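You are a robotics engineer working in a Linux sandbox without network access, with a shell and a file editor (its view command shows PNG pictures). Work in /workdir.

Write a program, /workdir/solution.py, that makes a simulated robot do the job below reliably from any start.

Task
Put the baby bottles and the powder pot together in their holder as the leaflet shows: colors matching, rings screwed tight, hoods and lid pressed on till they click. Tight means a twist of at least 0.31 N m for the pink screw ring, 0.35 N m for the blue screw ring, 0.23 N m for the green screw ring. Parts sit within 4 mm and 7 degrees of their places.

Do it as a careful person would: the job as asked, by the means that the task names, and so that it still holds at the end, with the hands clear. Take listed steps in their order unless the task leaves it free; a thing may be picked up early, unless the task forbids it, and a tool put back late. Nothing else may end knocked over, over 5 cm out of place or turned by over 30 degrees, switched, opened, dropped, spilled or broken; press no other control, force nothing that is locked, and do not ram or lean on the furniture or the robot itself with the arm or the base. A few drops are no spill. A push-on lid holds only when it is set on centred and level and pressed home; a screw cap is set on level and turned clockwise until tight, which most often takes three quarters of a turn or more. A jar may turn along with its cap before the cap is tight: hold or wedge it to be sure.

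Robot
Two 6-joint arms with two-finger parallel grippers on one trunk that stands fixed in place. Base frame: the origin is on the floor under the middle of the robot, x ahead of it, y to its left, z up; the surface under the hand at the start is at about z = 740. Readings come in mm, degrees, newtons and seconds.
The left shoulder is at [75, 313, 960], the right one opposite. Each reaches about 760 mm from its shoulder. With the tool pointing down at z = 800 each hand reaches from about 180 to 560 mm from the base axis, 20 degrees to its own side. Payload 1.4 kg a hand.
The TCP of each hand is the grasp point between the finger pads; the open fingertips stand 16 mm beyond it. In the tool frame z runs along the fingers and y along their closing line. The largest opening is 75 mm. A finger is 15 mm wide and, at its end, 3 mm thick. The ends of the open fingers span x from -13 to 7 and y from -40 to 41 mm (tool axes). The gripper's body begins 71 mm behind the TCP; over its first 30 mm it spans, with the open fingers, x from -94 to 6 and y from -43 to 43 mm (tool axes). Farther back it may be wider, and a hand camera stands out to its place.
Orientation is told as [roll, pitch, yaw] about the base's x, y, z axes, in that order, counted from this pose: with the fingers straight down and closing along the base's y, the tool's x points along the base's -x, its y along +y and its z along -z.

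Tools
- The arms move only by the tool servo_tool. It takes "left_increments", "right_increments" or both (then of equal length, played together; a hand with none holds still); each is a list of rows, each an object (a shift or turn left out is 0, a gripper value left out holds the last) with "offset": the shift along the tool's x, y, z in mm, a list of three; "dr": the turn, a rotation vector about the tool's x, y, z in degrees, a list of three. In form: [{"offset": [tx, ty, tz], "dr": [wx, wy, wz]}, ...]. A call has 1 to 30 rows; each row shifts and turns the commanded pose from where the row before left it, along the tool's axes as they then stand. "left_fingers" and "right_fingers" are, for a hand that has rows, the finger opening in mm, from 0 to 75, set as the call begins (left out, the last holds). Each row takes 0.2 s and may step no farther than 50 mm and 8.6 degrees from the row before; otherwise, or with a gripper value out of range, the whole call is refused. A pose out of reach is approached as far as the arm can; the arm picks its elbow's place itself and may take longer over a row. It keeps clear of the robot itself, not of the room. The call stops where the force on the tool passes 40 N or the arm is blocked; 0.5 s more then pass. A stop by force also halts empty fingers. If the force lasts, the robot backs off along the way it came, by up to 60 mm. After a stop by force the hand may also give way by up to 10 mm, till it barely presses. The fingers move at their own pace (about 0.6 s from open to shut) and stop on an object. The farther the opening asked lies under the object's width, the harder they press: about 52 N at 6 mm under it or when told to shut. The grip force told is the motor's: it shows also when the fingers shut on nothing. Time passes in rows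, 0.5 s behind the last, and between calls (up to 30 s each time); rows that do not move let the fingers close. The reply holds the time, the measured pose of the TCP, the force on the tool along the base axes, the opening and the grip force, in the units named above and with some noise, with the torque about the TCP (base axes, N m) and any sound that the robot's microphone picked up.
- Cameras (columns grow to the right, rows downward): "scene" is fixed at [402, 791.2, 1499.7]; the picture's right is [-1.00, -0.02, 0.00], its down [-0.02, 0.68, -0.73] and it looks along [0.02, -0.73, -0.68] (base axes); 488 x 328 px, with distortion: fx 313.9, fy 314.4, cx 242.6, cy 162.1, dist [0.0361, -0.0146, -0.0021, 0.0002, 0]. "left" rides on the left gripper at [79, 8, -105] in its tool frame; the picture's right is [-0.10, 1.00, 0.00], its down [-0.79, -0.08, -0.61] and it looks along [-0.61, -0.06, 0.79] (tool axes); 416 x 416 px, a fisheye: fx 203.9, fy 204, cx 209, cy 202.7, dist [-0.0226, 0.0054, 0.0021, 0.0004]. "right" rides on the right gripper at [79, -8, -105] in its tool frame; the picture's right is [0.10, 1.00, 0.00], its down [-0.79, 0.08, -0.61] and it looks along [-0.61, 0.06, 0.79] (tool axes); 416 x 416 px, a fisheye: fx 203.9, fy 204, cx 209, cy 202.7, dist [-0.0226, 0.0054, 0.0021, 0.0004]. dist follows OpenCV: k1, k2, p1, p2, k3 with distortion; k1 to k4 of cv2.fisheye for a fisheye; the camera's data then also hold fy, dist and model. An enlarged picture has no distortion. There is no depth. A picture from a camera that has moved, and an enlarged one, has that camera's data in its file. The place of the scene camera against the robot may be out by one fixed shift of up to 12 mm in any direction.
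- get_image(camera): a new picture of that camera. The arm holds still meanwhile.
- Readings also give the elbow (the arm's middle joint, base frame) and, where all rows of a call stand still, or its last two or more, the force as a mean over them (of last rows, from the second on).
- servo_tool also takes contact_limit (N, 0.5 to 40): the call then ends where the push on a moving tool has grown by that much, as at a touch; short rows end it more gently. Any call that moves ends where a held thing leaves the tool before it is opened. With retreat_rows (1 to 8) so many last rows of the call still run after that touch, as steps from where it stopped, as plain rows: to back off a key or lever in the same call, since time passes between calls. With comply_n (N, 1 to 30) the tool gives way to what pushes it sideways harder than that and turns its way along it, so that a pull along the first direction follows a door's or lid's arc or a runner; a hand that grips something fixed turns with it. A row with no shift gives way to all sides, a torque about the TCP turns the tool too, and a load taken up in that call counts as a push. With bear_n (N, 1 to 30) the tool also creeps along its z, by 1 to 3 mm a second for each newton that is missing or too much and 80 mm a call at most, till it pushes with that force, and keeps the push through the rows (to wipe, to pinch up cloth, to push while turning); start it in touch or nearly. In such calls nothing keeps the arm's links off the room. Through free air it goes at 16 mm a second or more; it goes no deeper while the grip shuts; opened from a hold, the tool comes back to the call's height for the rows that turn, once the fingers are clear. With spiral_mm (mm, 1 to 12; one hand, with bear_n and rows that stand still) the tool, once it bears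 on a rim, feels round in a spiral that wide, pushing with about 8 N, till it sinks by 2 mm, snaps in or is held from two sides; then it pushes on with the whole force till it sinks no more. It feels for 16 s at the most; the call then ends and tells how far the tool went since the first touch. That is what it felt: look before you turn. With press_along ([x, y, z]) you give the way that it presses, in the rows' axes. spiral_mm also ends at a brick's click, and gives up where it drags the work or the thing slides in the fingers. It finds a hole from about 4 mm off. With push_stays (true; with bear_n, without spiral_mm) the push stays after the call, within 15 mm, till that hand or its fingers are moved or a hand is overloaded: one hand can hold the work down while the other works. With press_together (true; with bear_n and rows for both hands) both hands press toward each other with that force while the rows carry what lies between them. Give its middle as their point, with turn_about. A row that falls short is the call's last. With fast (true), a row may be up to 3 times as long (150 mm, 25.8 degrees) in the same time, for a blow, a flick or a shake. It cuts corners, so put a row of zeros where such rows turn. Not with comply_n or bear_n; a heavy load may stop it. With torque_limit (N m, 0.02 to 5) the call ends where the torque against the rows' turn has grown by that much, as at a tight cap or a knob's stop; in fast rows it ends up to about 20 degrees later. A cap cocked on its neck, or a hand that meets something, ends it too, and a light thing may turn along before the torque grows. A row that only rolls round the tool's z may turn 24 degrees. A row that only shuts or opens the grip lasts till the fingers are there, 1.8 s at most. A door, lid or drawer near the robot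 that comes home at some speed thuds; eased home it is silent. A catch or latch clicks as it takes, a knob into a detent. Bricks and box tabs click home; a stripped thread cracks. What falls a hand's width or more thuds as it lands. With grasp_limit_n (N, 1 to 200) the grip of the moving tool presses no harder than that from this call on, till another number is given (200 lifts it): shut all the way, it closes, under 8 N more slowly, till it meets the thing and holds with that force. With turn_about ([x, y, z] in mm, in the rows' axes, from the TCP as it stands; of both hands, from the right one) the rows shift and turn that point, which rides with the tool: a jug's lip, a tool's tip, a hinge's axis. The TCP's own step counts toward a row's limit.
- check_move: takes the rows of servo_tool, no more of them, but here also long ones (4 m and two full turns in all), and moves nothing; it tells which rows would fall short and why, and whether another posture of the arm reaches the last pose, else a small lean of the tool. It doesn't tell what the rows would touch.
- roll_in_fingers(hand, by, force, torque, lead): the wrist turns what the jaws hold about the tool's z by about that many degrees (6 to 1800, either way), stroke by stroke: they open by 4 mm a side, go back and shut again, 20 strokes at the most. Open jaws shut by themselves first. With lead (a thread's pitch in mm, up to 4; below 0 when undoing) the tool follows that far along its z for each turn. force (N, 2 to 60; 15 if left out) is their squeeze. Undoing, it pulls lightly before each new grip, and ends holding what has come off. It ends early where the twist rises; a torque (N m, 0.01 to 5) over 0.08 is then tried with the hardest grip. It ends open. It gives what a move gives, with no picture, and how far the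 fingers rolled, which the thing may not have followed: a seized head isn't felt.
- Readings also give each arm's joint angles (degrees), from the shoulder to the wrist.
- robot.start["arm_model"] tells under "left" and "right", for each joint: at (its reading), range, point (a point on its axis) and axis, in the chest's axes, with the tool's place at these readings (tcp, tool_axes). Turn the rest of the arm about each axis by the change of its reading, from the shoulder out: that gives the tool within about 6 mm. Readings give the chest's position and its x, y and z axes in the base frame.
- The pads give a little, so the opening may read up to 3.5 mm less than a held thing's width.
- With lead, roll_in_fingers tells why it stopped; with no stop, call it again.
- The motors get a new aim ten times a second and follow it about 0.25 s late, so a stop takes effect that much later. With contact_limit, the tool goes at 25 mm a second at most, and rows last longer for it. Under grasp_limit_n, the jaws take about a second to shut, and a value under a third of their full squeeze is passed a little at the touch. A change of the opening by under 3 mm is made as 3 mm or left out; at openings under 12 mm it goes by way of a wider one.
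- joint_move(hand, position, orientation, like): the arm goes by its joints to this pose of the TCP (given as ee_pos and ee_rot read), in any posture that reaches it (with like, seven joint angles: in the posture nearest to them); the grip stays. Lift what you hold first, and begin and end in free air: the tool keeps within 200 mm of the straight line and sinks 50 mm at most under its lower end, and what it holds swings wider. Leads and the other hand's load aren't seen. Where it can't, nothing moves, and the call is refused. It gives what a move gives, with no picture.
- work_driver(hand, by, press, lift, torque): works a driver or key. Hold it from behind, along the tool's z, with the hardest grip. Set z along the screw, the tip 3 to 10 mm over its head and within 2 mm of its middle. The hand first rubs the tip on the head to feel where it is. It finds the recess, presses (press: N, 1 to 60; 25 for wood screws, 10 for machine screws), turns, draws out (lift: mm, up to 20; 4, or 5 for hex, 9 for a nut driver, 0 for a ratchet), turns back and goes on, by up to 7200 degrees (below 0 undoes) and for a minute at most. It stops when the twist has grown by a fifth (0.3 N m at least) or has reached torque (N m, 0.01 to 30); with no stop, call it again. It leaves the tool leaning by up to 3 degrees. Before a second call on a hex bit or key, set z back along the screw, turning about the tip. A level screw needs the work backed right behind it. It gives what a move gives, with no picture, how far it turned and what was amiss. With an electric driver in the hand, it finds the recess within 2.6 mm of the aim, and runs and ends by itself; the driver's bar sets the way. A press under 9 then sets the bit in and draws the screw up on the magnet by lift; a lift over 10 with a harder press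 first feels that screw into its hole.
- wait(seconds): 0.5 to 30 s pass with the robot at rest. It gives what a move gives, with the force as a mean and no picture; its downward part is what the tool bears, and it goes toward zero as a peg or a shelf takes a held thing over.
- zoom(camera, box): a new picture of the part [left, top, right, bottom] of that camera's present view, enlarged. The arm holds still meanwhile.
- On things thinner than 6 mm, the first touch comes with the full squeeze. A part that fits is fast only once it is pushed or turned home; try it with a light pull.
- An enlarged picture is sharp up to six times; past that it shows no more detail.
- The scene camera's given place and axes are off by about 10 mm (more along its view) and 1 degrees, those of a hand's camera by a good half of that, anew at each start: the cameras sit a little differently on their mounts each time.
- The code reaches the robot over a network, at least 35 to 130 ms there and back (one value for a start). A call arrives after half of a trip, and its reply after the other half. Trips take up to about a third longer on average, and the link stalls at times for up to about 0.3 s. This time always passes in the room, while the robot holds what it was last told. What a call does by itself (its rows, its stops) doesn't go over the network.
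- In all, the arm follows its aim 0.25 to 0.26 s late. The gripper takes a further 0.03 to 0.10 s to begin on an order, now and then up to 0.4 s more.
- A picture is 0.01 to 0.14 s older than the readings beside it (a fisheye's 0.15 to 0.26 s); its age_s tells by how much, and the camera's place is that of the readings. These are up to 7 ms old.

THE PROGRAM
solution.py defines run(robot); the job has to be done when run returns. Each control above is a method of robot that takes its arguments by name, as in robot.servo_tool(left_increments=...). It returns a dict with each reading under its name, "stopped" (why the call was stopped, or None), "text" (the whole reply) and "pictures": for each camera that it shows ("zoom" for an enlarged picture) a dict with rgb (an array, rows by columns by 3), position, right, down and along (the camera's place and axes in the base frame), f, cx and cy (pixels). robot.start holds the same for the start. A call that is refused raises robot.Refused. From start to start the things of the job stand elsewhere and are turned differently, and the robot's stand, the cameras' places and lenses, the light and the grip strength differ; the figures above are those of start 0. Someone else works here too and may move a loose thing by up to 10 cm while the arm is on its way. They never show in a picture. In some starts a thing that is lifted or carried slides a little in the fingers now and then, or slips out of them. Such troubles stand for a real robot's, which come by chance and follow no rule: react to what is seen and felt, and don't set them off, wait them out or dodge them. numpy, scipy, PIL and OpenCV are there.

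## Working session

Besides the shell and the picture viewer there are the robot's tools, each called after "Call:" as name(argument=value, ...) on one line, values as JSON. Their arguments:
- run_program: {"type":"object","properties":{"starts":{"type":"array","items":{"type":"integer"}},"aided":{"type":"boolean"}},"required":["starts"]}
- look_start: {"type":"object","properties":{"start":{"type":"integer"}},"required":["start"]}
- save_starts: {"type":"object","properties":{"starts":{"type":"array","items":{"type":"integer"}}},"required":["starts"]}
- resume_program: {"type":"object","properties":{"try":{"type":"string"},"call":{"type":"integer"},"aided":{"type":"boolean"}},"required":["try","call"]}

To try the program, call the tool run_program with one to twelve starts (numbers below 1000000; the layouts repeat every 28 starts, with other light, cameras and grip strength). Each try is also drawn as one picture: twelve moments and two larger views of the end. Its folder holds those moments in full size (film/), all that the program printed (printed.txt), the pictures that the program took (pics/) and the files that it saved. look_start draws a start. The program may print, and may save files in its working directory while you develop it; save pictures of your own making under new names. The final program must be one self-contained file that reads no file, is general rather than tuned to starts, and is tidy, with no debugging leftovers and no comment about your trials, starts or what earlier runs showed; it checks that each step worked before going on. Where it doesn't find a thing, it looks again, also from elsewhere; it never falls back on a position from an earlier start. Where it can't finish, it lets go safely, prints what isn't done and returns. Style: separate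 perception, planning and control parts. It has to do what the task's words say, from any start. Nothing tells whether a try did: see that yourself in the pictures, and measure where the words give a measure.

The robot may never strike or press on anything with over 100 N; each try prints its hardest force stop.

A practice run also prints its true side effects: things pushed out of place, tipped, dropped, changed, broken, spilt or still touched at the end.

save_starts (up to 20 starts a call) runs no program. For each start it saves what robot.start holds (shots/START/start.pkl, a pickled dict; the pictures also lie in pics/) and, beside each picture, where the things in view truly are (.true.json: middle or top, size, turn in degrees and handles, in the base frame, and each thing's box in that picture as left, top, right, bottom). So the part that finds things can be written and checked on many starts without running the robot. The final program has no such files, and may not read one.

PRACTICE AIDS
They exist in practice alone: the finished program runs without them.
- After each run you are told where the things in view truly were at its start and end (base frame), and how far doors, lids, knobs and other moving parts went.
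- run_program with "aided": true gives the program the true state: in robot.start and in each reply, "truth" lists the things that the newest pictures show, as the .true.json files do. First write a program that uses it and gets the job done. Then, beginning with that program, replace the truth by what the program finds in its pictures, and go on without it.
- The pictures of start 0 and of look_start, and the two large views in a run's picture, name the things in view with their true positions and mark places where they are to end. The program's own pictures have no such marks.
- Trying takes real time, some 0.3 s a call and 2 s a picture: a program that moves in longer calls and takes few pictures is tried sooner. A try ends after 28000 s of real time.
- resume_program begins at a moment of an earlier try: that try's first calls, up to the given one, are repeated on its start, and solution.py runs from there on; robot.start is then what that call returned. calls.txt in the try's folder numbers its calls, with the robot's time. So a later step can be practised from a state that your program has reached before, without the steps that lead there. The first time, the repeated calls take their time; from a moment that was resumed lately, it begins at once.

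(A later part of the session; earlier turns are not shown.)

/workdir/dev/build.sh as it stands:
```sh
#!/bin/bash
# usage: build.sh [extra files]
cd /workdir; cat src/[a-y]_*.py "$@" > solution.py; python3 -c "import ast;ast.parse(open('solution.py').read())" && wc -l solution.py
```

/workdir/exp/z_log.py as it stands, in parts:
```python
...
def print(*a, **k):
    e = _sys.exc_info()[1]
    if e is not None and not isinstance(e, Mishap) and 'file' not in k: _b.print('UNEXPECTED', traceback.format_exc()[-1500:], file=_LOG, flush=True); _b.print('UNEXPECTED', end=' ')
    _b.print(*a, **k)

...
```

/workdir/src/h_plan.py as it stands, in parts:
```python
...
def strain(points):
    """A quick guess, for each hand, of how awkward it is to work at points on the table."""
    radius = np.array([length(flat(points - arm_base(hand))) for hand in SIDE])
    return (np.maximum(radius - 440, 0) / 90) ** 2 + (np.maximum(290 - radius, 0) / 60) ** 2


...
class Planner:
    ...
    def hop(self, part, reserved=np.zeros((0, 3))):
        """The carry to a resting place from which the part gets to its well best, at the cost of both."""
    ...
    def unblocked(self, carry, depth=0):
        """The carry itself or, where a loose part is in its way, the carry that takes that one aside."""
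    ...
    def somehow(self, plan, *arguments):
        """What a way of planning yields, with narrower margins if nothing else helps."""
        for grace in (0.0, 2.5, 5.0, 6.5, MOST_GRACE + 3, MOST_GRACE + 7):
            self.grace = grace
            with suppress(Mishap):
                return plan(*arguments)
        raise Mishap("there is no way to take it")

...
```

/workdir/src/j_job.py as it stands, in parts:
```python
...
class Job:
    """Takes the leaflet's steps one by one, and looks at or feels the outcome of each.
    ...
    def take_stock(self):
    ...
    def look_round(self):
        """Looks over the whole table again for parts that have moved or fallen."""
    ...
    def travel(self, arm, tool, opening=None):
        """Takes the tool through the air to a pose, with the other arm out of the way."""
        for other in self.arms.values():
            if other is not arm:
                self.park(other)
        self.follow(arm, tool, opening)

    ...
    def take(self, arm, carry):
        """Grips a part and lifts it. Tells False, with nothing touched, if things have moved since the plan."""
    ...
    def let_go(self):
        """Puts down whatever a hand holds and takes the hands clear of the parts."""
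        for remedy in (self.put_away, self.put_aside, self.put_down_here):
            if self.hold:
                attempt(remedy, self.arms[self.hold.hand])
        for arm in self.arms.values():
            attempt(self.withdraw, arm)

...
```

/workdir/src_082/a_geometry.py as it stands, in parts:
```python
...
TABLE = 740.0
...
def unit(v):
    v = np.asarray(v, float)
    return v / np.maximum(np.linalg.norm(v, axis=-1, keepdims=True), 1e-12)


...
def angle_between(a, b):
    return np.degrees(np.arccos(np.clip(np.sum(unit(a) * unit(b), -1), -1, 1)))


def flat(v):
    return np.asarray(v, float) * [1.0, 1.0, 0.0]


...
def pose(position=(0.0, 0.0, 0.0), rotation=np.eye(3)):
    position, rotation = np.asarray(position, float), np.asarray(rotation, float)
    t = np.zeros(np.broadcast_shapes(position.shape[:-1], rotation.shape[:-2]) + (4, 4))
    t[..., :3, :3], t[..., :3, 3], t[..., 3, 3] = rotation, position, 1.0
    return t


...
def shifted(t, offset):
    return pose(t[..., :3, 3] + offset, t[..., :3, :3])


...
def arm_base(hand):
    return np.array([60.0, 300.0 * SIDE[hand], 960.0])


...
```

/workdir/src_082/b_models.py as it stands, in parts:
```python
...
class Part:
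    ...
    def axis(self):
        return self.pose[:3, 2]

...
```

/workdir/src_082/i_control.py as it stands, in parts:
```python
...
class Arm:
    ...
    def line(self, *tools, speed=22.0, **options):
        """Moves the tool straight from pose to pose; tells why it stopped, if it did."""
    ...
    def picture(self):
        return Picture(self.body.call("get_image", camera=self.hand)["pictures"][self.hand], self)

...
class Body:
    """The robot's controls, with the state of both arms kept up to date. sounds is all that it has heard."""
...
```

Call:
run_program(starts=[22,18,20,23,5], aided=true)

```text
start 22: the program ran to its end; ended at 360 s after 193 calls; force stops 0; side effects: none; picture: runs/084_start22/film.png
truly, at the start (base frame, mm): bottle holder middle [484.0, -130.0, 757.0], turned -90.0 degrees; pink baby bottle middle [371.0, 84.0, 796.0], turned 84.0 degrees; vent tube middle [516.0, -335.0, 755.0], turned 148.0 degrees; rubber teat middle [475.0, -582.0, 758.0], turned -109.0 degrees; blue baby bottle middle [587.0, -181.0, 796.0], turned 116.0 degrees; vent tube middle [462.0, -481.0, 752.0], turned -137.0 degrees; rubber teat middle [328.0, -417.0, 758.0], turned -46.0 degrees; green baby bottle middle [440.0, 159.0, 796.0], turned 165.0 degrees; vent tube middle [614.0, -403.0, 752.0], turned 139.0 degrees; rubber teat middle [308.0, -167.0, 758.0], turned 30.0 degrees; milk powder pot middle [587.0, -81.0, 770.0], turned 123.0 degrees; pink screw ring middle [386.0, -73.0, 751.0], turned -59.0 degrees; pink bottle hood middle [318.0, 356.0, 762.0], turned -135.0 degrees; blue screw ring middle [338.0, -289.0, 751.0], turned -172.0 degrees; blue bottle hood middle [752.0, 145.0, 762.0], turned 129.0 degrees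; green screw ring middle [427.0, -349.0, 751.0], turned 117.0 degrees
truly, at the end (base frame, mm): bottle holder middle [484.0, -130.0, 757.0], turned -90.0 degrees; pink baby bottle middle [371.0, 84.0, 796.0], turned 84.0 degrees; vent tube middle [516.0, -335.0, 755.0], turned 148.0 degrees; rubber teat middle [475.0, -582.0, 758.0], turned -109.0 degrees; blue baby bottle middle [587.0, -181.0, 796.0], turned 116.0 degrees; vent tube middle [462.0, -481.0, 752.0], turned -137.0 degrees; rubber teat middle [309.0, -61.0, 758.0], turned 75.0 degrees; green baby bottle middle [440.0, 159.0, 796.0], turned 165.0 degrees; vent tube middle [614.0, -403.0, 752.0], turned 139.0 degrees; rubber teat middle [327.0, -455.0, 758.0], turned -116.0 degrees; milk powder pot middle [587.0, -81.0, 770.0], turned 123.0 degrees; pink screw ring middle [386.0, -73.0, 751.0], turned -59.0 degrees; pink bottle hood middle [318.0, 356.0, 762.0], turned -135.0 degrees; blue screw ring middle [338.0, -289.0, 751.0], turned -172.0 degrees; blue bottle hood middle [752.0, 145.0, 762.0], turned 129.0 degrees; green screw ring middle [427.0, -349.0, 751.0], turned 117.0 degrees
toppled -60 [ 309. -368.  740.]
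toppled -150 [ 375. -500.  740.]
replan tilt 113
teat L 90.0 w 22.0 to tilt 38 true tilt 0
teat L 0.0 w 22.7 to tilt 0 true tilt 0
replan tilt 113
teat L 90.0 w 22.7 to tilt 38 true tilt 0
teat L 0.0 w 22.7 to tilt 0 true tilt 0

start 18: the program ran to its end; ended at 491 s after 246 calls; force stops 0; side effects: none; picture: runs/084_start18/film.png
truly, at the start (base frame, mm): bottle holder middle [428.0, -118.0, 757.0], turned 8.0 degrees; pink baby bottle middle [399.0, 111.0, 796.0], turned 159.0 degrees; vent tube middle [353.0, -484.0, 752.0], turned -4.0 degrees; rubber teat middle [433.0, -307.0, 758.0], turned -104.0 degrees; blue baby bottle middle [491.0, 44.0, 796.0], turned -148.0 degrees; vent tube middle [563.0, -485.0, 752.0], turned 11.0 degrees; rubber teat middle [556.0, -297.0, 758.0], turned 130.0 degrees; green baby bottle middle [324.0, -4.0, 796.0], turned 74.0 degrees; vent tube middle [446.0, -249.0, 752.0], turned -172.0 degrees; rubber teat middle [274.0, -512.0, 758.0], turned -54.0 degrees; milk powder pot middle [598.0, 13.0, 770.0], turned 17.0 degrees; pink screw ring middle [382.0, -379.0, 751.0], turned -154.0 degrees; pink bottle hood middle [409.0, 313.0, 762.0], turned -139.0 degrees; blue screw ring middle [292.0, -405.0, 751.0], turned -1.0 degrees; blue bottle hood middle [560.0, 237.0, 762.0], turned -72.0 degrees; green screw ring middle [293.0, -253.0, 751.0], turned -151.0 degrees
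truly, at the end (base frame, mm): bottle holder middle [428.0, -118.0, 757.0], turned 8.0 degrees; pink baby bottle middle [399.0, 111.0, 796.0], turned 159.0 degrees; vent tube middle [353.0, -484.0, 752.0], turned -4.0 degrees; rubber teat middle [362.0, -228.0, 758.0], turned -33.0 degrees; blue baby bottle middle [491.0, 44.0, 796.0], turned -148.0 degrees; vent tube middle [563.0, -485.0, 752.0], turned 11.0 degrees; rubber teat middle [556.0, -297.0, 758.0], turned 130.0 degrees; green baby bottle middle [324.0, -4.0, 796.0], turned 74.0 degrees; vent tube middle [446.0, -249.0, 752.0], turned -172.0 degrees; rubber teat middle [356.0, -301.0, 758.0], turned -60.0 degrees; milk powder pot middle [598.0, 13.0, 770.0], turned 17.0 degrees; pink screw ring middle [382.0, -379.0, 751.0], turned -154.0 degrees; pink bottle hood middle [409.0, 313.0, 762.0], turned -139.0 degrees; blue screw ring middle [292.0, -405.0, 751.0], turned -1.0 degrees; blue bottle hood middle [560.0, 237.0, 762.0], turned -72.0 degrees; green screw ring middle [293.0, -253.0, 751.0], turned -151.0 degrees
toppled -30 [ 492. -302.  740.]
toppled -150 [ 514. -214.  740.]
replan tilt 112
teat L 112.5 w 22.2 to tilt 112 true tilt 112
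teat L 90.0 w 22.2 to tilt 38 true tilt 0
teat L 0.0 w 21.5 to tilt 0 true tilt 0
teat 0.0 it is not where it was seen before
teat L -70.0 w 22.2 to tilt 38 true tilt 0
teat L 0.0 w 22.6 to tilt 0 true tilt 0

start 20: the program ran to its end; ended at 334 s after 172 calls; force stops 0; side effects: none; picture: runs/084_start20/film.png
truly, at the start (base frame, mm): bottle holder middle [393.0, -203.0, 757.0], turned -89.0 degrees; pink baby bottle middle [376.0, 174.0, 796.0], turned -142.0 degrees; vent tube middle [565.0, -282.0, 752.0], turned -114.0 degrees; rubber teat middle [244.0, -109.0, 758.0], turned 109.0 degrees; blue baby bottle middle [345.0, 16.0, 796.0], turned -98.0 degrees; vent tube middle [441.0, -524.0, 756.0], turned -123.0 degrees; rubber teat middle [389.0, -434.0, 758.0], turned 12.0 degrees; green baby bottle middle [290.0, 112.0, 796.0], turned -101.0 degrees; vent tube middle [564.0, -497.0, 752.0], turned -172.0 degrees; rubber teat middle [321.0, -574.0, 758.0], turned -122.0 degrees; milk powder pot middle [515.0, -174.0, 770.0], turned 19.0 degrees; pink screw ring middle [595.0, -593.0, 751.0], turned 151.0 degrees; pink bottle hood middle [523.0, 172.0, 762.0], turned -131.0 degrees; blue screw ring middle [308.0, -444.0, 751.0], turned 37.0 degrees; blue bottle hood middle [266.0, 12.0, 762.0], turned -115.0 degrees; green screw ring middle [272.0, -333.0, 751.0], turned 86.0 degrees
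truly, at the end (base frame, mm): bottle holder middle [393.0, -203.0, 757.0], turned -89.0 degrees; pink baby bottle middle [376.0, 174.0, 796.0], turned -142.0 degrees; vent tube middle [565.0, -282.0, 752.0], turned -114.0 degrees; rubber teat middle [244.0, -109.0, 758.0], turned 109.0 degrees; blue baby bottle middle [345.0, 16.0, 796.0], turned -98.0 degrees; vent tube middle [442.0, -522.0, 756.0], turned -122.0 degrees; rubber teat middle [309.0, -502.0, 758.0], turned -158.0 degrees; green baby bottle middle [290.0, 112.0, 796.0], turned -101.0 degrees; vent tube middle [564.0, -497.0, 752.0], turned -172.0 degrees; rubber teat middle [505.0, -347.0, 758.0], turned -122.0 degrees; milk powder pot middle [515.0, -174.0, 770.0], turned 19.0 degrees; pink screw ring middle [595.0, -593.0, 751.0], turned 151.0 degrees; pink bottle hood middle [523.0, 172.0, 762.0], turned -131.0 degrees; blue screw ring middle [287.0, -192.0, 751.0], turned 37.0 degrees; blue bottle hood middle [266.0, 12.0, 762.0], turned -115.0 degrees; green screw ring middle [272.0, -333.0, 751.0], turned 86.0 degrees
toppled 90 [ 355. -500.  740.]
topple it is not where it was seen before
teat L 0.0 w 22.7 to tilt 0 true tilt 0
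replan tilt 113
ring L 0.0 w 51.5 to tilt 0 true tilt 0
teat L 90.0 w 23.0 to tilt 38 true tilt 0
teat L 0.0 w 22.4 to tilt 0 true tilt 0

start 23: the program ran to its end; ended at 359 s after 189 calls; force stops 0; side effects: none; picture: runs/084_start23/film.png
truly, at the start (base frame, mm): bottle holder middle [485.0, -55.0, 757.0], turned -92.0 degrees; pink baby bottle middle [321.0, 38.0, 796.0], turned 5.0 degrees; vent tube middle [325.0, -73.0, 752.0], turned -119.0 degrees; rubber teat middle [382.0, -80.0, 758.0], turned -13.0 degrees; blue baby bottle middle [550.0, 411.0, 796.0], turned -53.0 degrees; vent tube middle [622.0, -250.0, 800.0], turned -128.0 degrees; rubber teat middle [300.0, -130.0, 758.0], turned 126.0 degrees; green baby bottle middle [599.0, 293.0, 796.0], turned -6.0 degrees; vent tube middle [681.0, -328.0, 752.0], turned -145.0 degrees; rubber teat middle [327.0, -415.0, 758.0], turned 86.0 degrees; milk powder pot middle [495.0, 231.0, 770.0], turned 68.0 degrees; pink screw ring middle [424.0, -275.0, 751.0], turned -72.0 degrees; pink bottle hood middle [342.0, 383.0, 762.0], turned -126.0 degrees; blue screw ring middle [297.0, -284.0, 751.0], turned 90.0 degrees; blue bottle hood middle [363.0, 239.0, 762.0], turned -87.0 degrees; green screw ring middle [587.0, -156.0, 751.0], turned -77.0 degrees
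truly, at the end (base frame, mm): bottle holder middle [485.0, -55.0, 757.0], turned -92.0 degrees; pink baby bottle middle [321.0, 38.0, 796.0], turned 5.0 degrees; vent tube middle [324.0, -75.0, 752.0], turned -121.0 degrees; rubber teat middle [359.0, -346.0, 758.0], turned -169.0 degrees; blue baby bottle middle [550.0, 411.0, 796.0], turned -53.0 degrees; vent tube middle [622.0, -250.0, 800.0], turned -128.0 degrees; rubber teat middle [398.0, 315.0, 758.0], turned -77.0 degrees; green baby bottle middle [599.0, 293.0, 796.0], turned -6.0 degrees; vent tube middle [681.0, -328.0, 752.0], turned -145.0 degrees; rubber teat middle [327.0, -415.0, 758.0], turned 86.0 degrees; milk powder pot middle [495.0, 231.0, 770.0], turned 68.0 degrees; pink screw ring middle [424.0, -275.0, 751.0], turned -72.0 degrees; pink bottle hood middle [342.0, 383.0, 762.0], turned -126.0 degrees; blue screw ring middle [297.0, -284.0, 751.0], turned 90.0 degrees; blue bottle hood middle [363.0, 239.0, 762.0], turned -87.0 degrees; green screw ring middle [587.0, -156.0, 751.0], turned -77.0 degrees
toppled 150 [447. 292. 740.]
toppled -150 [ 381. -148.  740.]
replan tilt 112
teat L -70.0 w 21.6 to tilt 38 true tilt 0
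teat L 0.0 w 22.8 to tilt 0 true tilt 0
replan tilt 112
teat L -70.0 w 22.0 to tilt 38 true tilt 0
teat L 0.0 w 22.8 to tilt 0 true tilt 0

start 5: the program ran to its end; ended at 350 s after 177 calls; force stops 0; side effects: none; picture: runs/084_start5/film.png
truly, at the start (base frame, mm): bottle holder middle [511.0, -120.0, 757.0], turned -177.0 degrees; pink baby bottle middle [519.0, 4.0, 796.0], turned -1.0 degrees; vent tube middle [349.0, -209.0, 752.0], turned 58.0 degrees; rubber teat middle [479.0, -347.0, 758.0], turned 172.0 degrees; blue baby bottle middle [520.0, 93.0, 796.0], turned -89.0 degrees; vent tube middle [549.0, -396.0, 752.0], turned -171.0 degrees; rubber teat middle [465.0, -479.0, 758.0], turned 12.0 degrees; green baby bottle middle [422.0, 8.0, 796.0], turned -7.0 degrees; vent tube middle [711.0, -237.0, 752.0], turned -124.0 degrees; rubber teat middle [388.0, -321.0, 758.0], turned -6.0 degrees; milk powder pot middle [593.0, 40.0, 770.0], turned -103.0 degrees; pink screw ring middle [564.0, -301.0, 751.0], turned 175.0 degrees; pink bottle hood middle [381.0, 130.0, 762.0], turned -149.0 degrees; blue screw ring middle [539.0, -490.0, 751.0], turned -24.0 degrees; blue bottle hood middle [580.0, 188.0, 762.0], turned -68.0 degrees; green screw ring middle [516.0, -226.0, 751.0], turned -85.0 degrees
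truly, at the end (base frame, mm): bottle holder middle [511.0, -120.0, 757.0], turned -177.0 degrees; pink baby bottle middle [519.0, 4.0, 796.0], turned -1.0 degrees; vent tube middle [349.0, -209.0, 752.0], turned 58.0 degrees; rubber teat middle [474.0, -351.0, 758.0], turned 102.0 degrees; blue baby bottle middle [520.0, 93.0, 796.0], turned -89.0 degrees; vent tube middle [549.0, -396.0, 752.0], turned -171.0 degrees; rubber teat middle [362.0, -304.0, 758.0], turned 11.0 degrees; green baby bottle middle [422.0, 8.0, 796.0], turned -7.0 degrees; vent tube middle [711.0, -237.0, 752.0], turned -124.0 degrees; rubber teat middle [431.0, -284.0, 758.0], turned -5.0 degrees; milk powder pot middle [593.0, 40.0, 770.0], turned -103.0 degrees; pink screw ring middle [564.0, -301.0, 751.0], turned 175.0 degrees; pink bottle hood middle [381.0, 130.0, 762.0], turned -149.0 degrees; blue screw ring middle [539.0, -490.0, 751.0], turned -24.0 degrees; blue bottle hood middle [580.0, 188.0, 762.0], turned -68.0 degrees; green screw ring middle [516.0, -226.0, 751.0], turned -85.0 degrees
topple the fingers did not get hold of it
toppled -30 [ 412. -412.  740.]
teat L 0.0 w 22.9 to tilt 0 true tilt 0
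replan tilt 113
teat L -2.5 w 22.6 to tilt 0 true tilt 0
teat L -70.0 w 22.6 to tilt 38 true tilt 0
teat L 0.0 w 22.9 to tilt 0 true tilt 0
```

```bash
cd /workdir && cp -r src src_084 && cat > exp/z_fall2.py <<'E'

def run(robot):
    job = Job(robot); _S['job'] = job; job.take_stock(); pl = job.planner
    rng = np.random.default_rng(int(abs(robot.start['left_ee_pos'][0] * 10))); dropped = []
    for kind in ('ring', 'ring', 'hood', 'hood', 'lid', 'bottle'):
        part = min((p for p in job.parts if p.kind == kind and p not in dropped), key=lambda p: strain(p.centre).min()); dropped.append(part)
        for arm in job.arms.values(): arm.command = None
        try:
            pl.grace = 0; carry = pl.hop(part)
            if carry is None or carry.cost > 20: continue
            arm = job.arms[carry.hand]
            if not job.take(arm, carry): continue
            h = 60 if kind in ('bottle', 'lid') else 130
            way = rng.choice([-1, 1]) * np.cross(Z, unit(flat(carry.end[:3, 3] - arm_base(arm.hand))))
            job.travel(arm, shifted(carry.end, h * Z - 70 * way))
            job.hold = None; part.pose = pose(flat(carry.goal.centre) + TABLE * Z)
            arm.line(shifted(arm.tool, 110 * way), speed=30.0, **{arm.hand + '_fingers': 66.0})
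        except Mishap as m: print('drop', kind, m); job.let_go()
    job.unsure = True; good = []; names = [p.name for p in dropped]; first = True; T = {}
    call = Body.call
    def noting(self, *a, **k):
        r = call(self, *a, **k); T.update({t['name']: (t['centre'], t['tilt']) for t in r.get('truth') or []}); return r
    Body.call = noting
    show = lambda: print({n: v for n, v in T.items() if v[1] > 5 and any(k in n for k in ('ring', 'hood', 'lid', 'baby', 'teat', 'pot'))})
    for _ in range(7):
        carry = None; pl.grace = 0
        for arm in job.arms.values(): arm.command = None
        try:
            if job.unsure: job.look_round(); show(); print('seen', [(p.name, round(angle_between(p.axis, Z))) for p in job.parts if p.kind != 'vent' and p.axis[2] < 0.99], 'missing', job.missing)
            fallen = lambda p: any(v[1] > 12 and p.kind == n.split()[-1] and (p.colour in n or p.kind == 'lid') for n, v in T.items())
            todo = [p for p in job.parts if p.name in names and p.name not in good and fallen(p)]
            if not todo: break
            part = todo[0]
            carry = pl.somehow(pl.next_carry, part, 0) if part.kind == 'bottle' else pl.somehow(lambda: pl.unblocked(pl.hop(part)))
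            job.carry(carry); job.arms[carry.hand].picture()
            print(carry.part.name, 'L', carry.lean, 'to tilt %.0f' % angle_between(carry.goal.axis, Z))
            if job.hops[part] >= 2: good.append(part.name)
        except Mishap as m:
            print(part.name, carry and carry.lean, m); pl.failed += [carry] if carry else []; job.let_go()
            if not carry: good.append(part.name)
    show()
E
dev/build.sh exp/z_log.py exp/z_fall2.py
```

```text
3176 solution.py
```

Call:
run_program(starts=[22,18,20,23,19], aided=true)

```text
start 22: the program ran to its end; ended at 365 s after 189 calls; force stops 0; side effects: bb hood2 on the floor; picture: runs/085_start22/film.png
truly, at the start (base frame, mm): bottle holder middle [484.0, -130.0, 757.0], turned -90.0 degrees; pink baby bottle middle [371.0, 84.0, 796.0], turned 84.0 degrees; vent tube middle [516.0, -335.0, 755.0], turned 148.0 degrees; rubber teat middle [475.0, -582.0, 758.0], turned -109.0 degrees; blue baby bottle middle [587.0, -181.0, 796.0], turned 116.0 degrees; vent tube middle [462.0, -481.0, 752.0], turned -137.0 degrees; rubber teat middle [328.0, -417.0, 758.0], turned -46.0 degrees; green baby bottle middle [440.0, 159.0, 796.0], turned 165.0 degrees; vent tube middle [614.0, -403.0, 752.0], turned 139.0 degrees; rubber teat middle [308.0, -167.0, 758.0], turned 30.0 degrees; milk powder pot middle [587.0, -81.0, 770.0], turned 123.0 degrees; pink screw ring middle [386.0, -73.0, 751.0], turned -59.0 degrees; pink bottle hood middle [318.0, 356.0, 762.0], turned -135.0 degrees; blue screw ring middle [338.0, -289.0, 751.0], turned -172.0 degrees; blue bottle hood middle [752.0, 145.0, 762.0], turned 129.0 degrees; green screw ring middle [427.0, -349.0, 751.0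], turned 117.0 degrees
truly, at the end (base frame, mm): bottle holder middle [484.0, -130.0, 757.0], turned -90.0 degrees; pink baby bottle middle [484.0, -10.0, 804.0], turned 50.0 degrees; vent tube middle [516.0, -335.0, 755.0], turned 148.0 degrees; rubber teat middle [475.0, -582.0, 758.0], turned -109.0 degrees; blue baby bottle middle [587.0, -181.0, 796.0], turned 116.0 degrees; vent tube middle [462.0, -481.0, 752.0], turned -137.0 degrees; rubber teat middle [328.0, -417.0, 758.0], turned -46.0 degrees; green baby bottle middle [440.0, 159.0, 796.0], turned 165.0 degrees; vent tube middle [614.0, -403.0, 752.0], turned 139.0 degrees; rubber teat middle [307.0, -167.0, 758.0], turned 30.0 degrees; milk powder pot middle [587.0, -81.0, 770.0], turned 123.0 degrees; pink screw ring middle [361.0, -15.0, 751.0], turned -57.0 degrees; pink bottle hood middle [350.0, 281.0, 762.0], turned -144.0 degrees; blue screw ring middle [338.0, -289.0, 751.0], turned -172.0 degrees; blue bottle hood middle [752.0, 145.0, 762.0], turned 129.0 degrees; green screw ring middle [264.0, -28.0, 751.0], turned 167.0 degrees
{'pink baby bottle': ([410.0, 78.0, 766.0], 90)}
seen [('pink bottle', 89)] missing [('hood', 'green')]
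pink bottle -45.0 it does not sit right
{}
seen [] missing [('hood', 'green')]
{}

start 18: the program ran to its end; ended at 467 s after 244 calls; force stops 0; side effects: none; picture: runs/085_start18/film.png
truly, at the start (base frame, mm): bottle holder middle [428.0, -118.0, 757.0], turned 8.0 degrees; pink baby bottle middle [399.0, 111.0, 796.0], turned 159.0 degrees; vent tube middle [353.0, -484.0, 752.0], turned -4.0 degrees; rubber teat middle [433.0, -307.0, 758.0], turned -104.0 degrees; blue baby bottle middle [491.0, 44.0, 796.0], turned -148.0 degrees; vent tube middle [563.0, -485.0, 752.0], turned 11.0 degrees; rubber teat middle [556.0, -297.0, 758.0], turned 130.0 degrees; green baby bottle middle [324.0, -4.0, 796.0], turned 74.0 degrees; vent tube middle [446.0, -249.0, 752.0], turned -172.0 degrees; rubber teat middle [274.0, -512.0, 758.0], turned -54.0 degrees; milk powder pot middle [598.0, 13.0, 770.0], turned 17.0 degrees; pink screw ring middle [382.0, -379.0, 751.0], turned -154.0 degrees; pink bottle hood middle [409.0, 313.0, 762.0], turned -139.0 degrees; blue screw ring middle [292.0, -405.0, 751.0], turned -1.0 degrees; blue bottle hood middle [560.0, 237.0, 762.0], turned -72.0 degrees; green screw ring middle [293.0, -253.0, 751.0], turned -151.0 degrees
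truly, at the end (base frame, mm): bottle holder middle [428.0, -118.0, 757.0], turned 8.0 degrees; pink baby bottle middle [310.0, -136.0, 804.0], turned -108.0 degrees; vent tube middle [305.0, -447.0, 752.0], turned -70.0 degrees; rubber teat middle [433.0, -307.0, 758.0], turned -104.0 degrees; blue baby bottle middle [491.0, 44.0, 796.0], turned -148.0 degrees; vent tube middle [563.0, -485.0, 752.0], turned 11.0 degrees; rubber teat middle [556.0, -297.0, 758.0], turned 130.0 degrees; green baby bottle middle [323.0, -4.0, 796.0], turned 74.0 degrees; vent tube middle [446.0, -249.0, 752.0], turned -172.0 degrees; rubber teat middle [263.0, -512.0, 758.0], turned -48.0 degrees; milk powder pot middle [598.0, 13.0, 770.0], turned 17.0 degrees; pink screw ring middle [494.0, -218.0, 751.0], turned 93.0 degrees; pink bottle hood middle [427.0, 118.0, 763.0], turned 163.0 degrees; blue screw ring middle [319.0, -411.0, 751.0], turned 18.0 degrees; blue bottle hood middle [560.0, 237.0, 762.0], turned -72.0 degrees; green screw ring middle [293.0, -253.0, 751.0], turned -151.0 degrees
{'pink baby bottle': ([290.0, 175.0, 766.0], 90), 'pink bottle hood': ([420.0, -27.0, 763.0], 180)}
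seen [('pink bottle', 89)] missing []
pink hood L 5.0 to tilt 0
pink hood L -2.5 to tilt 0
pink bottle -30.0 it does not sit right
{'pink bottle hood': ([427.0, 118.0, 763.0], 180)}
seen [] missing []
{'pink bottle hood': ([427.0, 118.0, 763.0], 180)}

start 20: the program ran to its end; ended at 429 s after 220 calls; force stops 0; side effects: none; picture: runs/085_start20/film.png
truly, at the start (base frame, mm): bottle holder middle [393.0, -203.0, 757.0], turned -89.0 degrees; pink baby bottle middle [376.0, 174.0, 796.0], turned -142.0 degrees; vent tube middle [565.0, -282.0, 752.0], turned -114.0 degrees; rubber teat middle [244.0, -109.0, 758.0], turned 109.0 degrees; blue baby bottle middle [345.0, 16.0, 796.0], turned -98.0 degrees; vent tube middle [441.0, -524.0, 756.0], turned -123.0 degrees; rubber teat middle [389.0, -434.0, 758.0], turned 12.0 degrees; green baby bottle middle [290.0, 112.0, 796.0], turned -101.0 degrees; vent tube middle [564.0, -497.0, 752.0], turned -172.0 degrees; rubber teat middle [321.0, -574.0, 758.0], turned -122.0 degrees; milk powder pot middle [515.0, -174.0, 770.0], turned 19.0 degrees; pink screw ring middle [595.0, -593.0, 751.0], turned 151.0 degrees; pink bottle hood middle [523.0, 172.0, 762.0], turned -131.0 degrees; blue screw ring middle [308.0, -444.0, 751.0], turned 37.0 degrees; blue bottle hood middle [266.0, 12.0, 762.0], turned -115.0 degrees; green screw ring middle [272.0, -333.0, 751.0], turned 86.0 degrees
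truly, at the end (base frame, mm): bottle holder middle [393.0, -203.0, 757.0], turned -89.0 degrees; pink baby bottle middle [356.0, 159.0, 796.0], turned -133.0 degrees; vent tube middle [565.0, -282.0, 752.0], turned -114.0 degrees; rubber teat middle [244.0, -109.0, 758.0], turned 109.0 degrees; blue baby bottle middle [345.0, 17.0, 796.0], turned -94.0 degrees; vent tube middle [442.0, -522.0, 756.0], turned -122.0 degrees; rubber teat middle [389.0, -434.0, 758.0], turned 12.0 degrees; green baby bottle middle [290.0, 112.0, 796.0], turned -101.0 degrees; vent tube middle [564.0, -497.0, 752.0], turned -172.0 degrees; rubber teat middle [321.0, -574.0, 758.0], turned -122.0 degrees; milk powder pot middle [515.0, -174.0, 770.0], turned 19.0 degrees; pink screw ring middle [595.0, -593.0, 751.0], turned 151.0 degrees; pink bottle hood middle [345.0, 263.0, 762.0], turned -111.0 degrees; blue screw ring middle [505.0, -346.0, 751.0], turned 170.0 degrees; blue bottle hood middle [264.0, -413.0, 763.0], turned 12.0 degrees; green screw ring middle [259.0, -497.0, 751.0], turned 76.0 degrees
drop lid the left arm was stopped
{'blue screw ring': ([529.0, -406.0, 756.0], 166), 'blue bottle hood': ([559.0, -11.0, 763.0], 180)}
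seen [] missing []
blue ring L 5.0 to tilt 0
blue ring L 0.0 to tilt 0
blue hood L 30.0 to tilt 0
blue hood L 0.0 to tilt 0
{'blue screw ring': ([505.0, -346.0, 751.0], 180), 'blue bottle hood': ([264.0, -413.0, 763.0], 180)}

start 23: the program ran to its end; ended at 389 s after 196 calls; force stops 0; side effects: none; picture: runs/085_start23/film.png
truly, at the start (base frame, mm): bottle holder middle [485.0, -55.0, 757.0], turned -92.0 degrees; pink baby bottle middle [321.0, 38.0, 796.0], turned 5.0 degrees; vent tube middle [325.0, -73.0, 752.0], turned -119.0 degrees; rubber teat middle [382.0, -80.0, 758.0], turned -13.0 degrees; blue baby bottle middle [550.0, 411.0, 796.0], turned -53.0 degrees; vent tube middle [622.0, -250.0, 800.0], turned -128.0 degrees; rubber teat middle [300.0, -130.0, 758.0], turned 126.0 degrees; green baby bottle middle [599.0, 293.0, 796.0], turned -6.0 degrees; vent tube middle [681.0, -328.0, 752.0], turned -145.0 degrees; rubber teat middle [327.0, -415.0, 758.0], turned 86.0 degrees; milk powder pot middle [495.0, 231.0, 770.0], turned 68.0 degrees; pink screw ring middle [424.0, -275.0, 751.0], turned -72.0 degrees; pink bottle hood middle [342.0, 383.0, 762.0], turned -126.0 degrees; blue screw ring middle [297.0, -284.0, 751.0], turned 90.0 degrees; blue bottle hood middle [363.0, 239.0, 762.0], turned -87.0 degrees; green screw ring middle [587.0, -156.0, 751.0], turned -77.0 degrees
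truly, at the end (base frame, mm): bottle holder middle [485.0, -55.0, 757.0], turned -92.0 degrees; pink baby bottle middle [377.0, 149.0, 796.0], turned 14.0 degrees; vent tube middle [325.0, -74.0, 752.0], turned -120.0 degrees; rubber teat middle [380.0, -80.0, 758.0], turned -12.0 degrees; blue baby bottle middle [550.0, 411.0, 796.0], turned -53.0 degrees; vent tube middle [622.0, -250.0, 800.0], turned -128.0 degrees; rubber teat middle [300.0, -130.0, 758.0], turned 126.0 degrees; green baby bottle middle [599.0, 293.0, 796.0], turned -6.0 degrees; vent tube middle [681.0, -328.0, 752.0], turned -145.0 degrees; rubber teat middle [327.0, -415.0, 758.0], turned 86.0 degrees; milk powder pot middle [495.0, 231.0, 770.0], turned 68.0 degrees; pink screw ring middle [314.0, 20.0, 751.0], turned -47.0 degrees; pink bottle hood middle [392.0, 429.0, 762.0], turned -124.0 degrees; blue screw ring middle [397.0, -438.0, 751.0], turned 80.0 degrees; blue bottle hood middle [363.0, 239.0, 762.0], turned -87.0 degrees; green screw ring middle [587.0, -156.0, 751.0], turned -77.0 degrees
{'pink screw ring': ([389.0, -60.0, 767.0], 54)}
seen [] missing []
pink ring 0.0 it is not where it was seen before
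{'pink screw ring': ([389.0, -60.0, 767.0], 54)}
seen [] missing []
pink ring L 2.5 to tilt 0
{}

start 19: the program ran to its end; ended at 542 s after 244 calls; force stops 0; side effects: bb hood0 is still touched; picture: runs/085_start19/film.png
truly, at the start (base frame, mm): bottle holder middle [389.0, -85.0, 757.0], turned 174.0 degrees; pink baby bottle middle [377.0, 57.0, 796.0], turned 168.0 degrees; vent tube middle [532.0, 31.0, 752.0], turned 64.0 degrees; rubber teat middle [359.0, -431.0, 758.0], turned -23.0 degrees; blue baby bottle middle [332.0, 281.0, 796.0], turned -61.0 degrees; vent tube middle [554.0, -243.0, 756.0], turned 27.0 degrees; rubber teat middle [405.0, -232.0, 758.0], turned 179.0 degrees; green baby bottle middle [296.0, 57.0, 796.0], turned -22.0 degrees; vent tube middle [556.0, -362.0, 756.0], turned 115.0 degrees; rubber teat middle [231.0, -260.0, 758.0], turned 13.0 degrees; milk powder pot middle [440.0, 159.0, 770.0], turned -92.0 degrees; pink screw ring middle [323.0, -218.0, 751.0], turned 171.0 degrees; pink bottle hood middle [475.0, 232.0, 762.0], turned 11.0 degrees; blue screw ring middle [283.0, -342.0, 751.0], turned 4.0 degrees; blue bottle hood middle [279.0, 389.0, 762.0], turned -70.0 degrees; green screw ring middle [394.0, -321.0, 751.0], turned -156.0 degrees
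truly, at the end (base frame, mm): bottle holder middle [389.0, -85.0, 757.0], turned 174.0 degrees; pink baby bottle middle [360.0, 87.0, 766.0], turned -113.0 degrees; vent tube middle [595.0, 56.0, 752.0], turned -112.0 degrees; rubber teat middle [359.0, -431.0, 758.0], turned -23.0 degrees; blue baby bottle middle [332.0, 281.0, 796.0], turned -61.0 degrees; vent tube middle [554.0, -243.0, 756.0], turned 27.0 degrees; rubber teat middle [405.0, -232.0, 758.0], turned 179.0 degrees; green baby bottle middle [296.0, 57.0, 796.0], turned -22.0 degrees; vent tube middle [556.0, -362.0, 756.0], turned 115.0 degrees; rubber teat middle [231.0, -260.0, 758.0], turned 13.0 degrees; milk powder pot middle [441.0, 160.0, 771.0], turned -92.0 degrees; pink screw ring middle [380.0, -379.0, 751.0], turned 151.0 degrees; pink bottle hood middle [230.0, -467.0, 1002.0], turned 134.0 degrees; blue screw ring middle [283.0, -342.0, 751.0], turned 4.0 degrees; blue bottle hood middle [279.0, 389.0, 762.0], turned -70.0 degrees; green screw ring middle [238.0, -481.0, 751.0], turned 161.0 degrees
drop lid the hand does not get to it
{'pink baby bottle': ([360.0, 87.0, 766.0], 90), 'pink bottle hood': ([569.0, 25.0, 766.0], 90)}
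seen [('pink bottle', 89)] missing []
pink hood 42.5 it is not where it was seen before
{'pink baby bottle': ([360.0, 87.0, 766.0], 90), 'pink bottle hood': ([569.0, 25.0, 766.0], 90)}
seen [('pink bottle', 89)] missing []
pink hood 35.0 the fingers did not get hold of it
pink hood 30.0 the fingers did not get hold of it
pink hood 25.0 the fingers did not get hold of it
pink hood L -17.5 to tilt 0
pink hood -30.0 the fingers did not get hold of it
pink hood 45.0 it is not where it was seen before
{'pink baby bottle': ([360.0, 87.0, 766.0], 90), 'pink bottle hood': ([230.0, -467.0, 1002.0], 69)}
```

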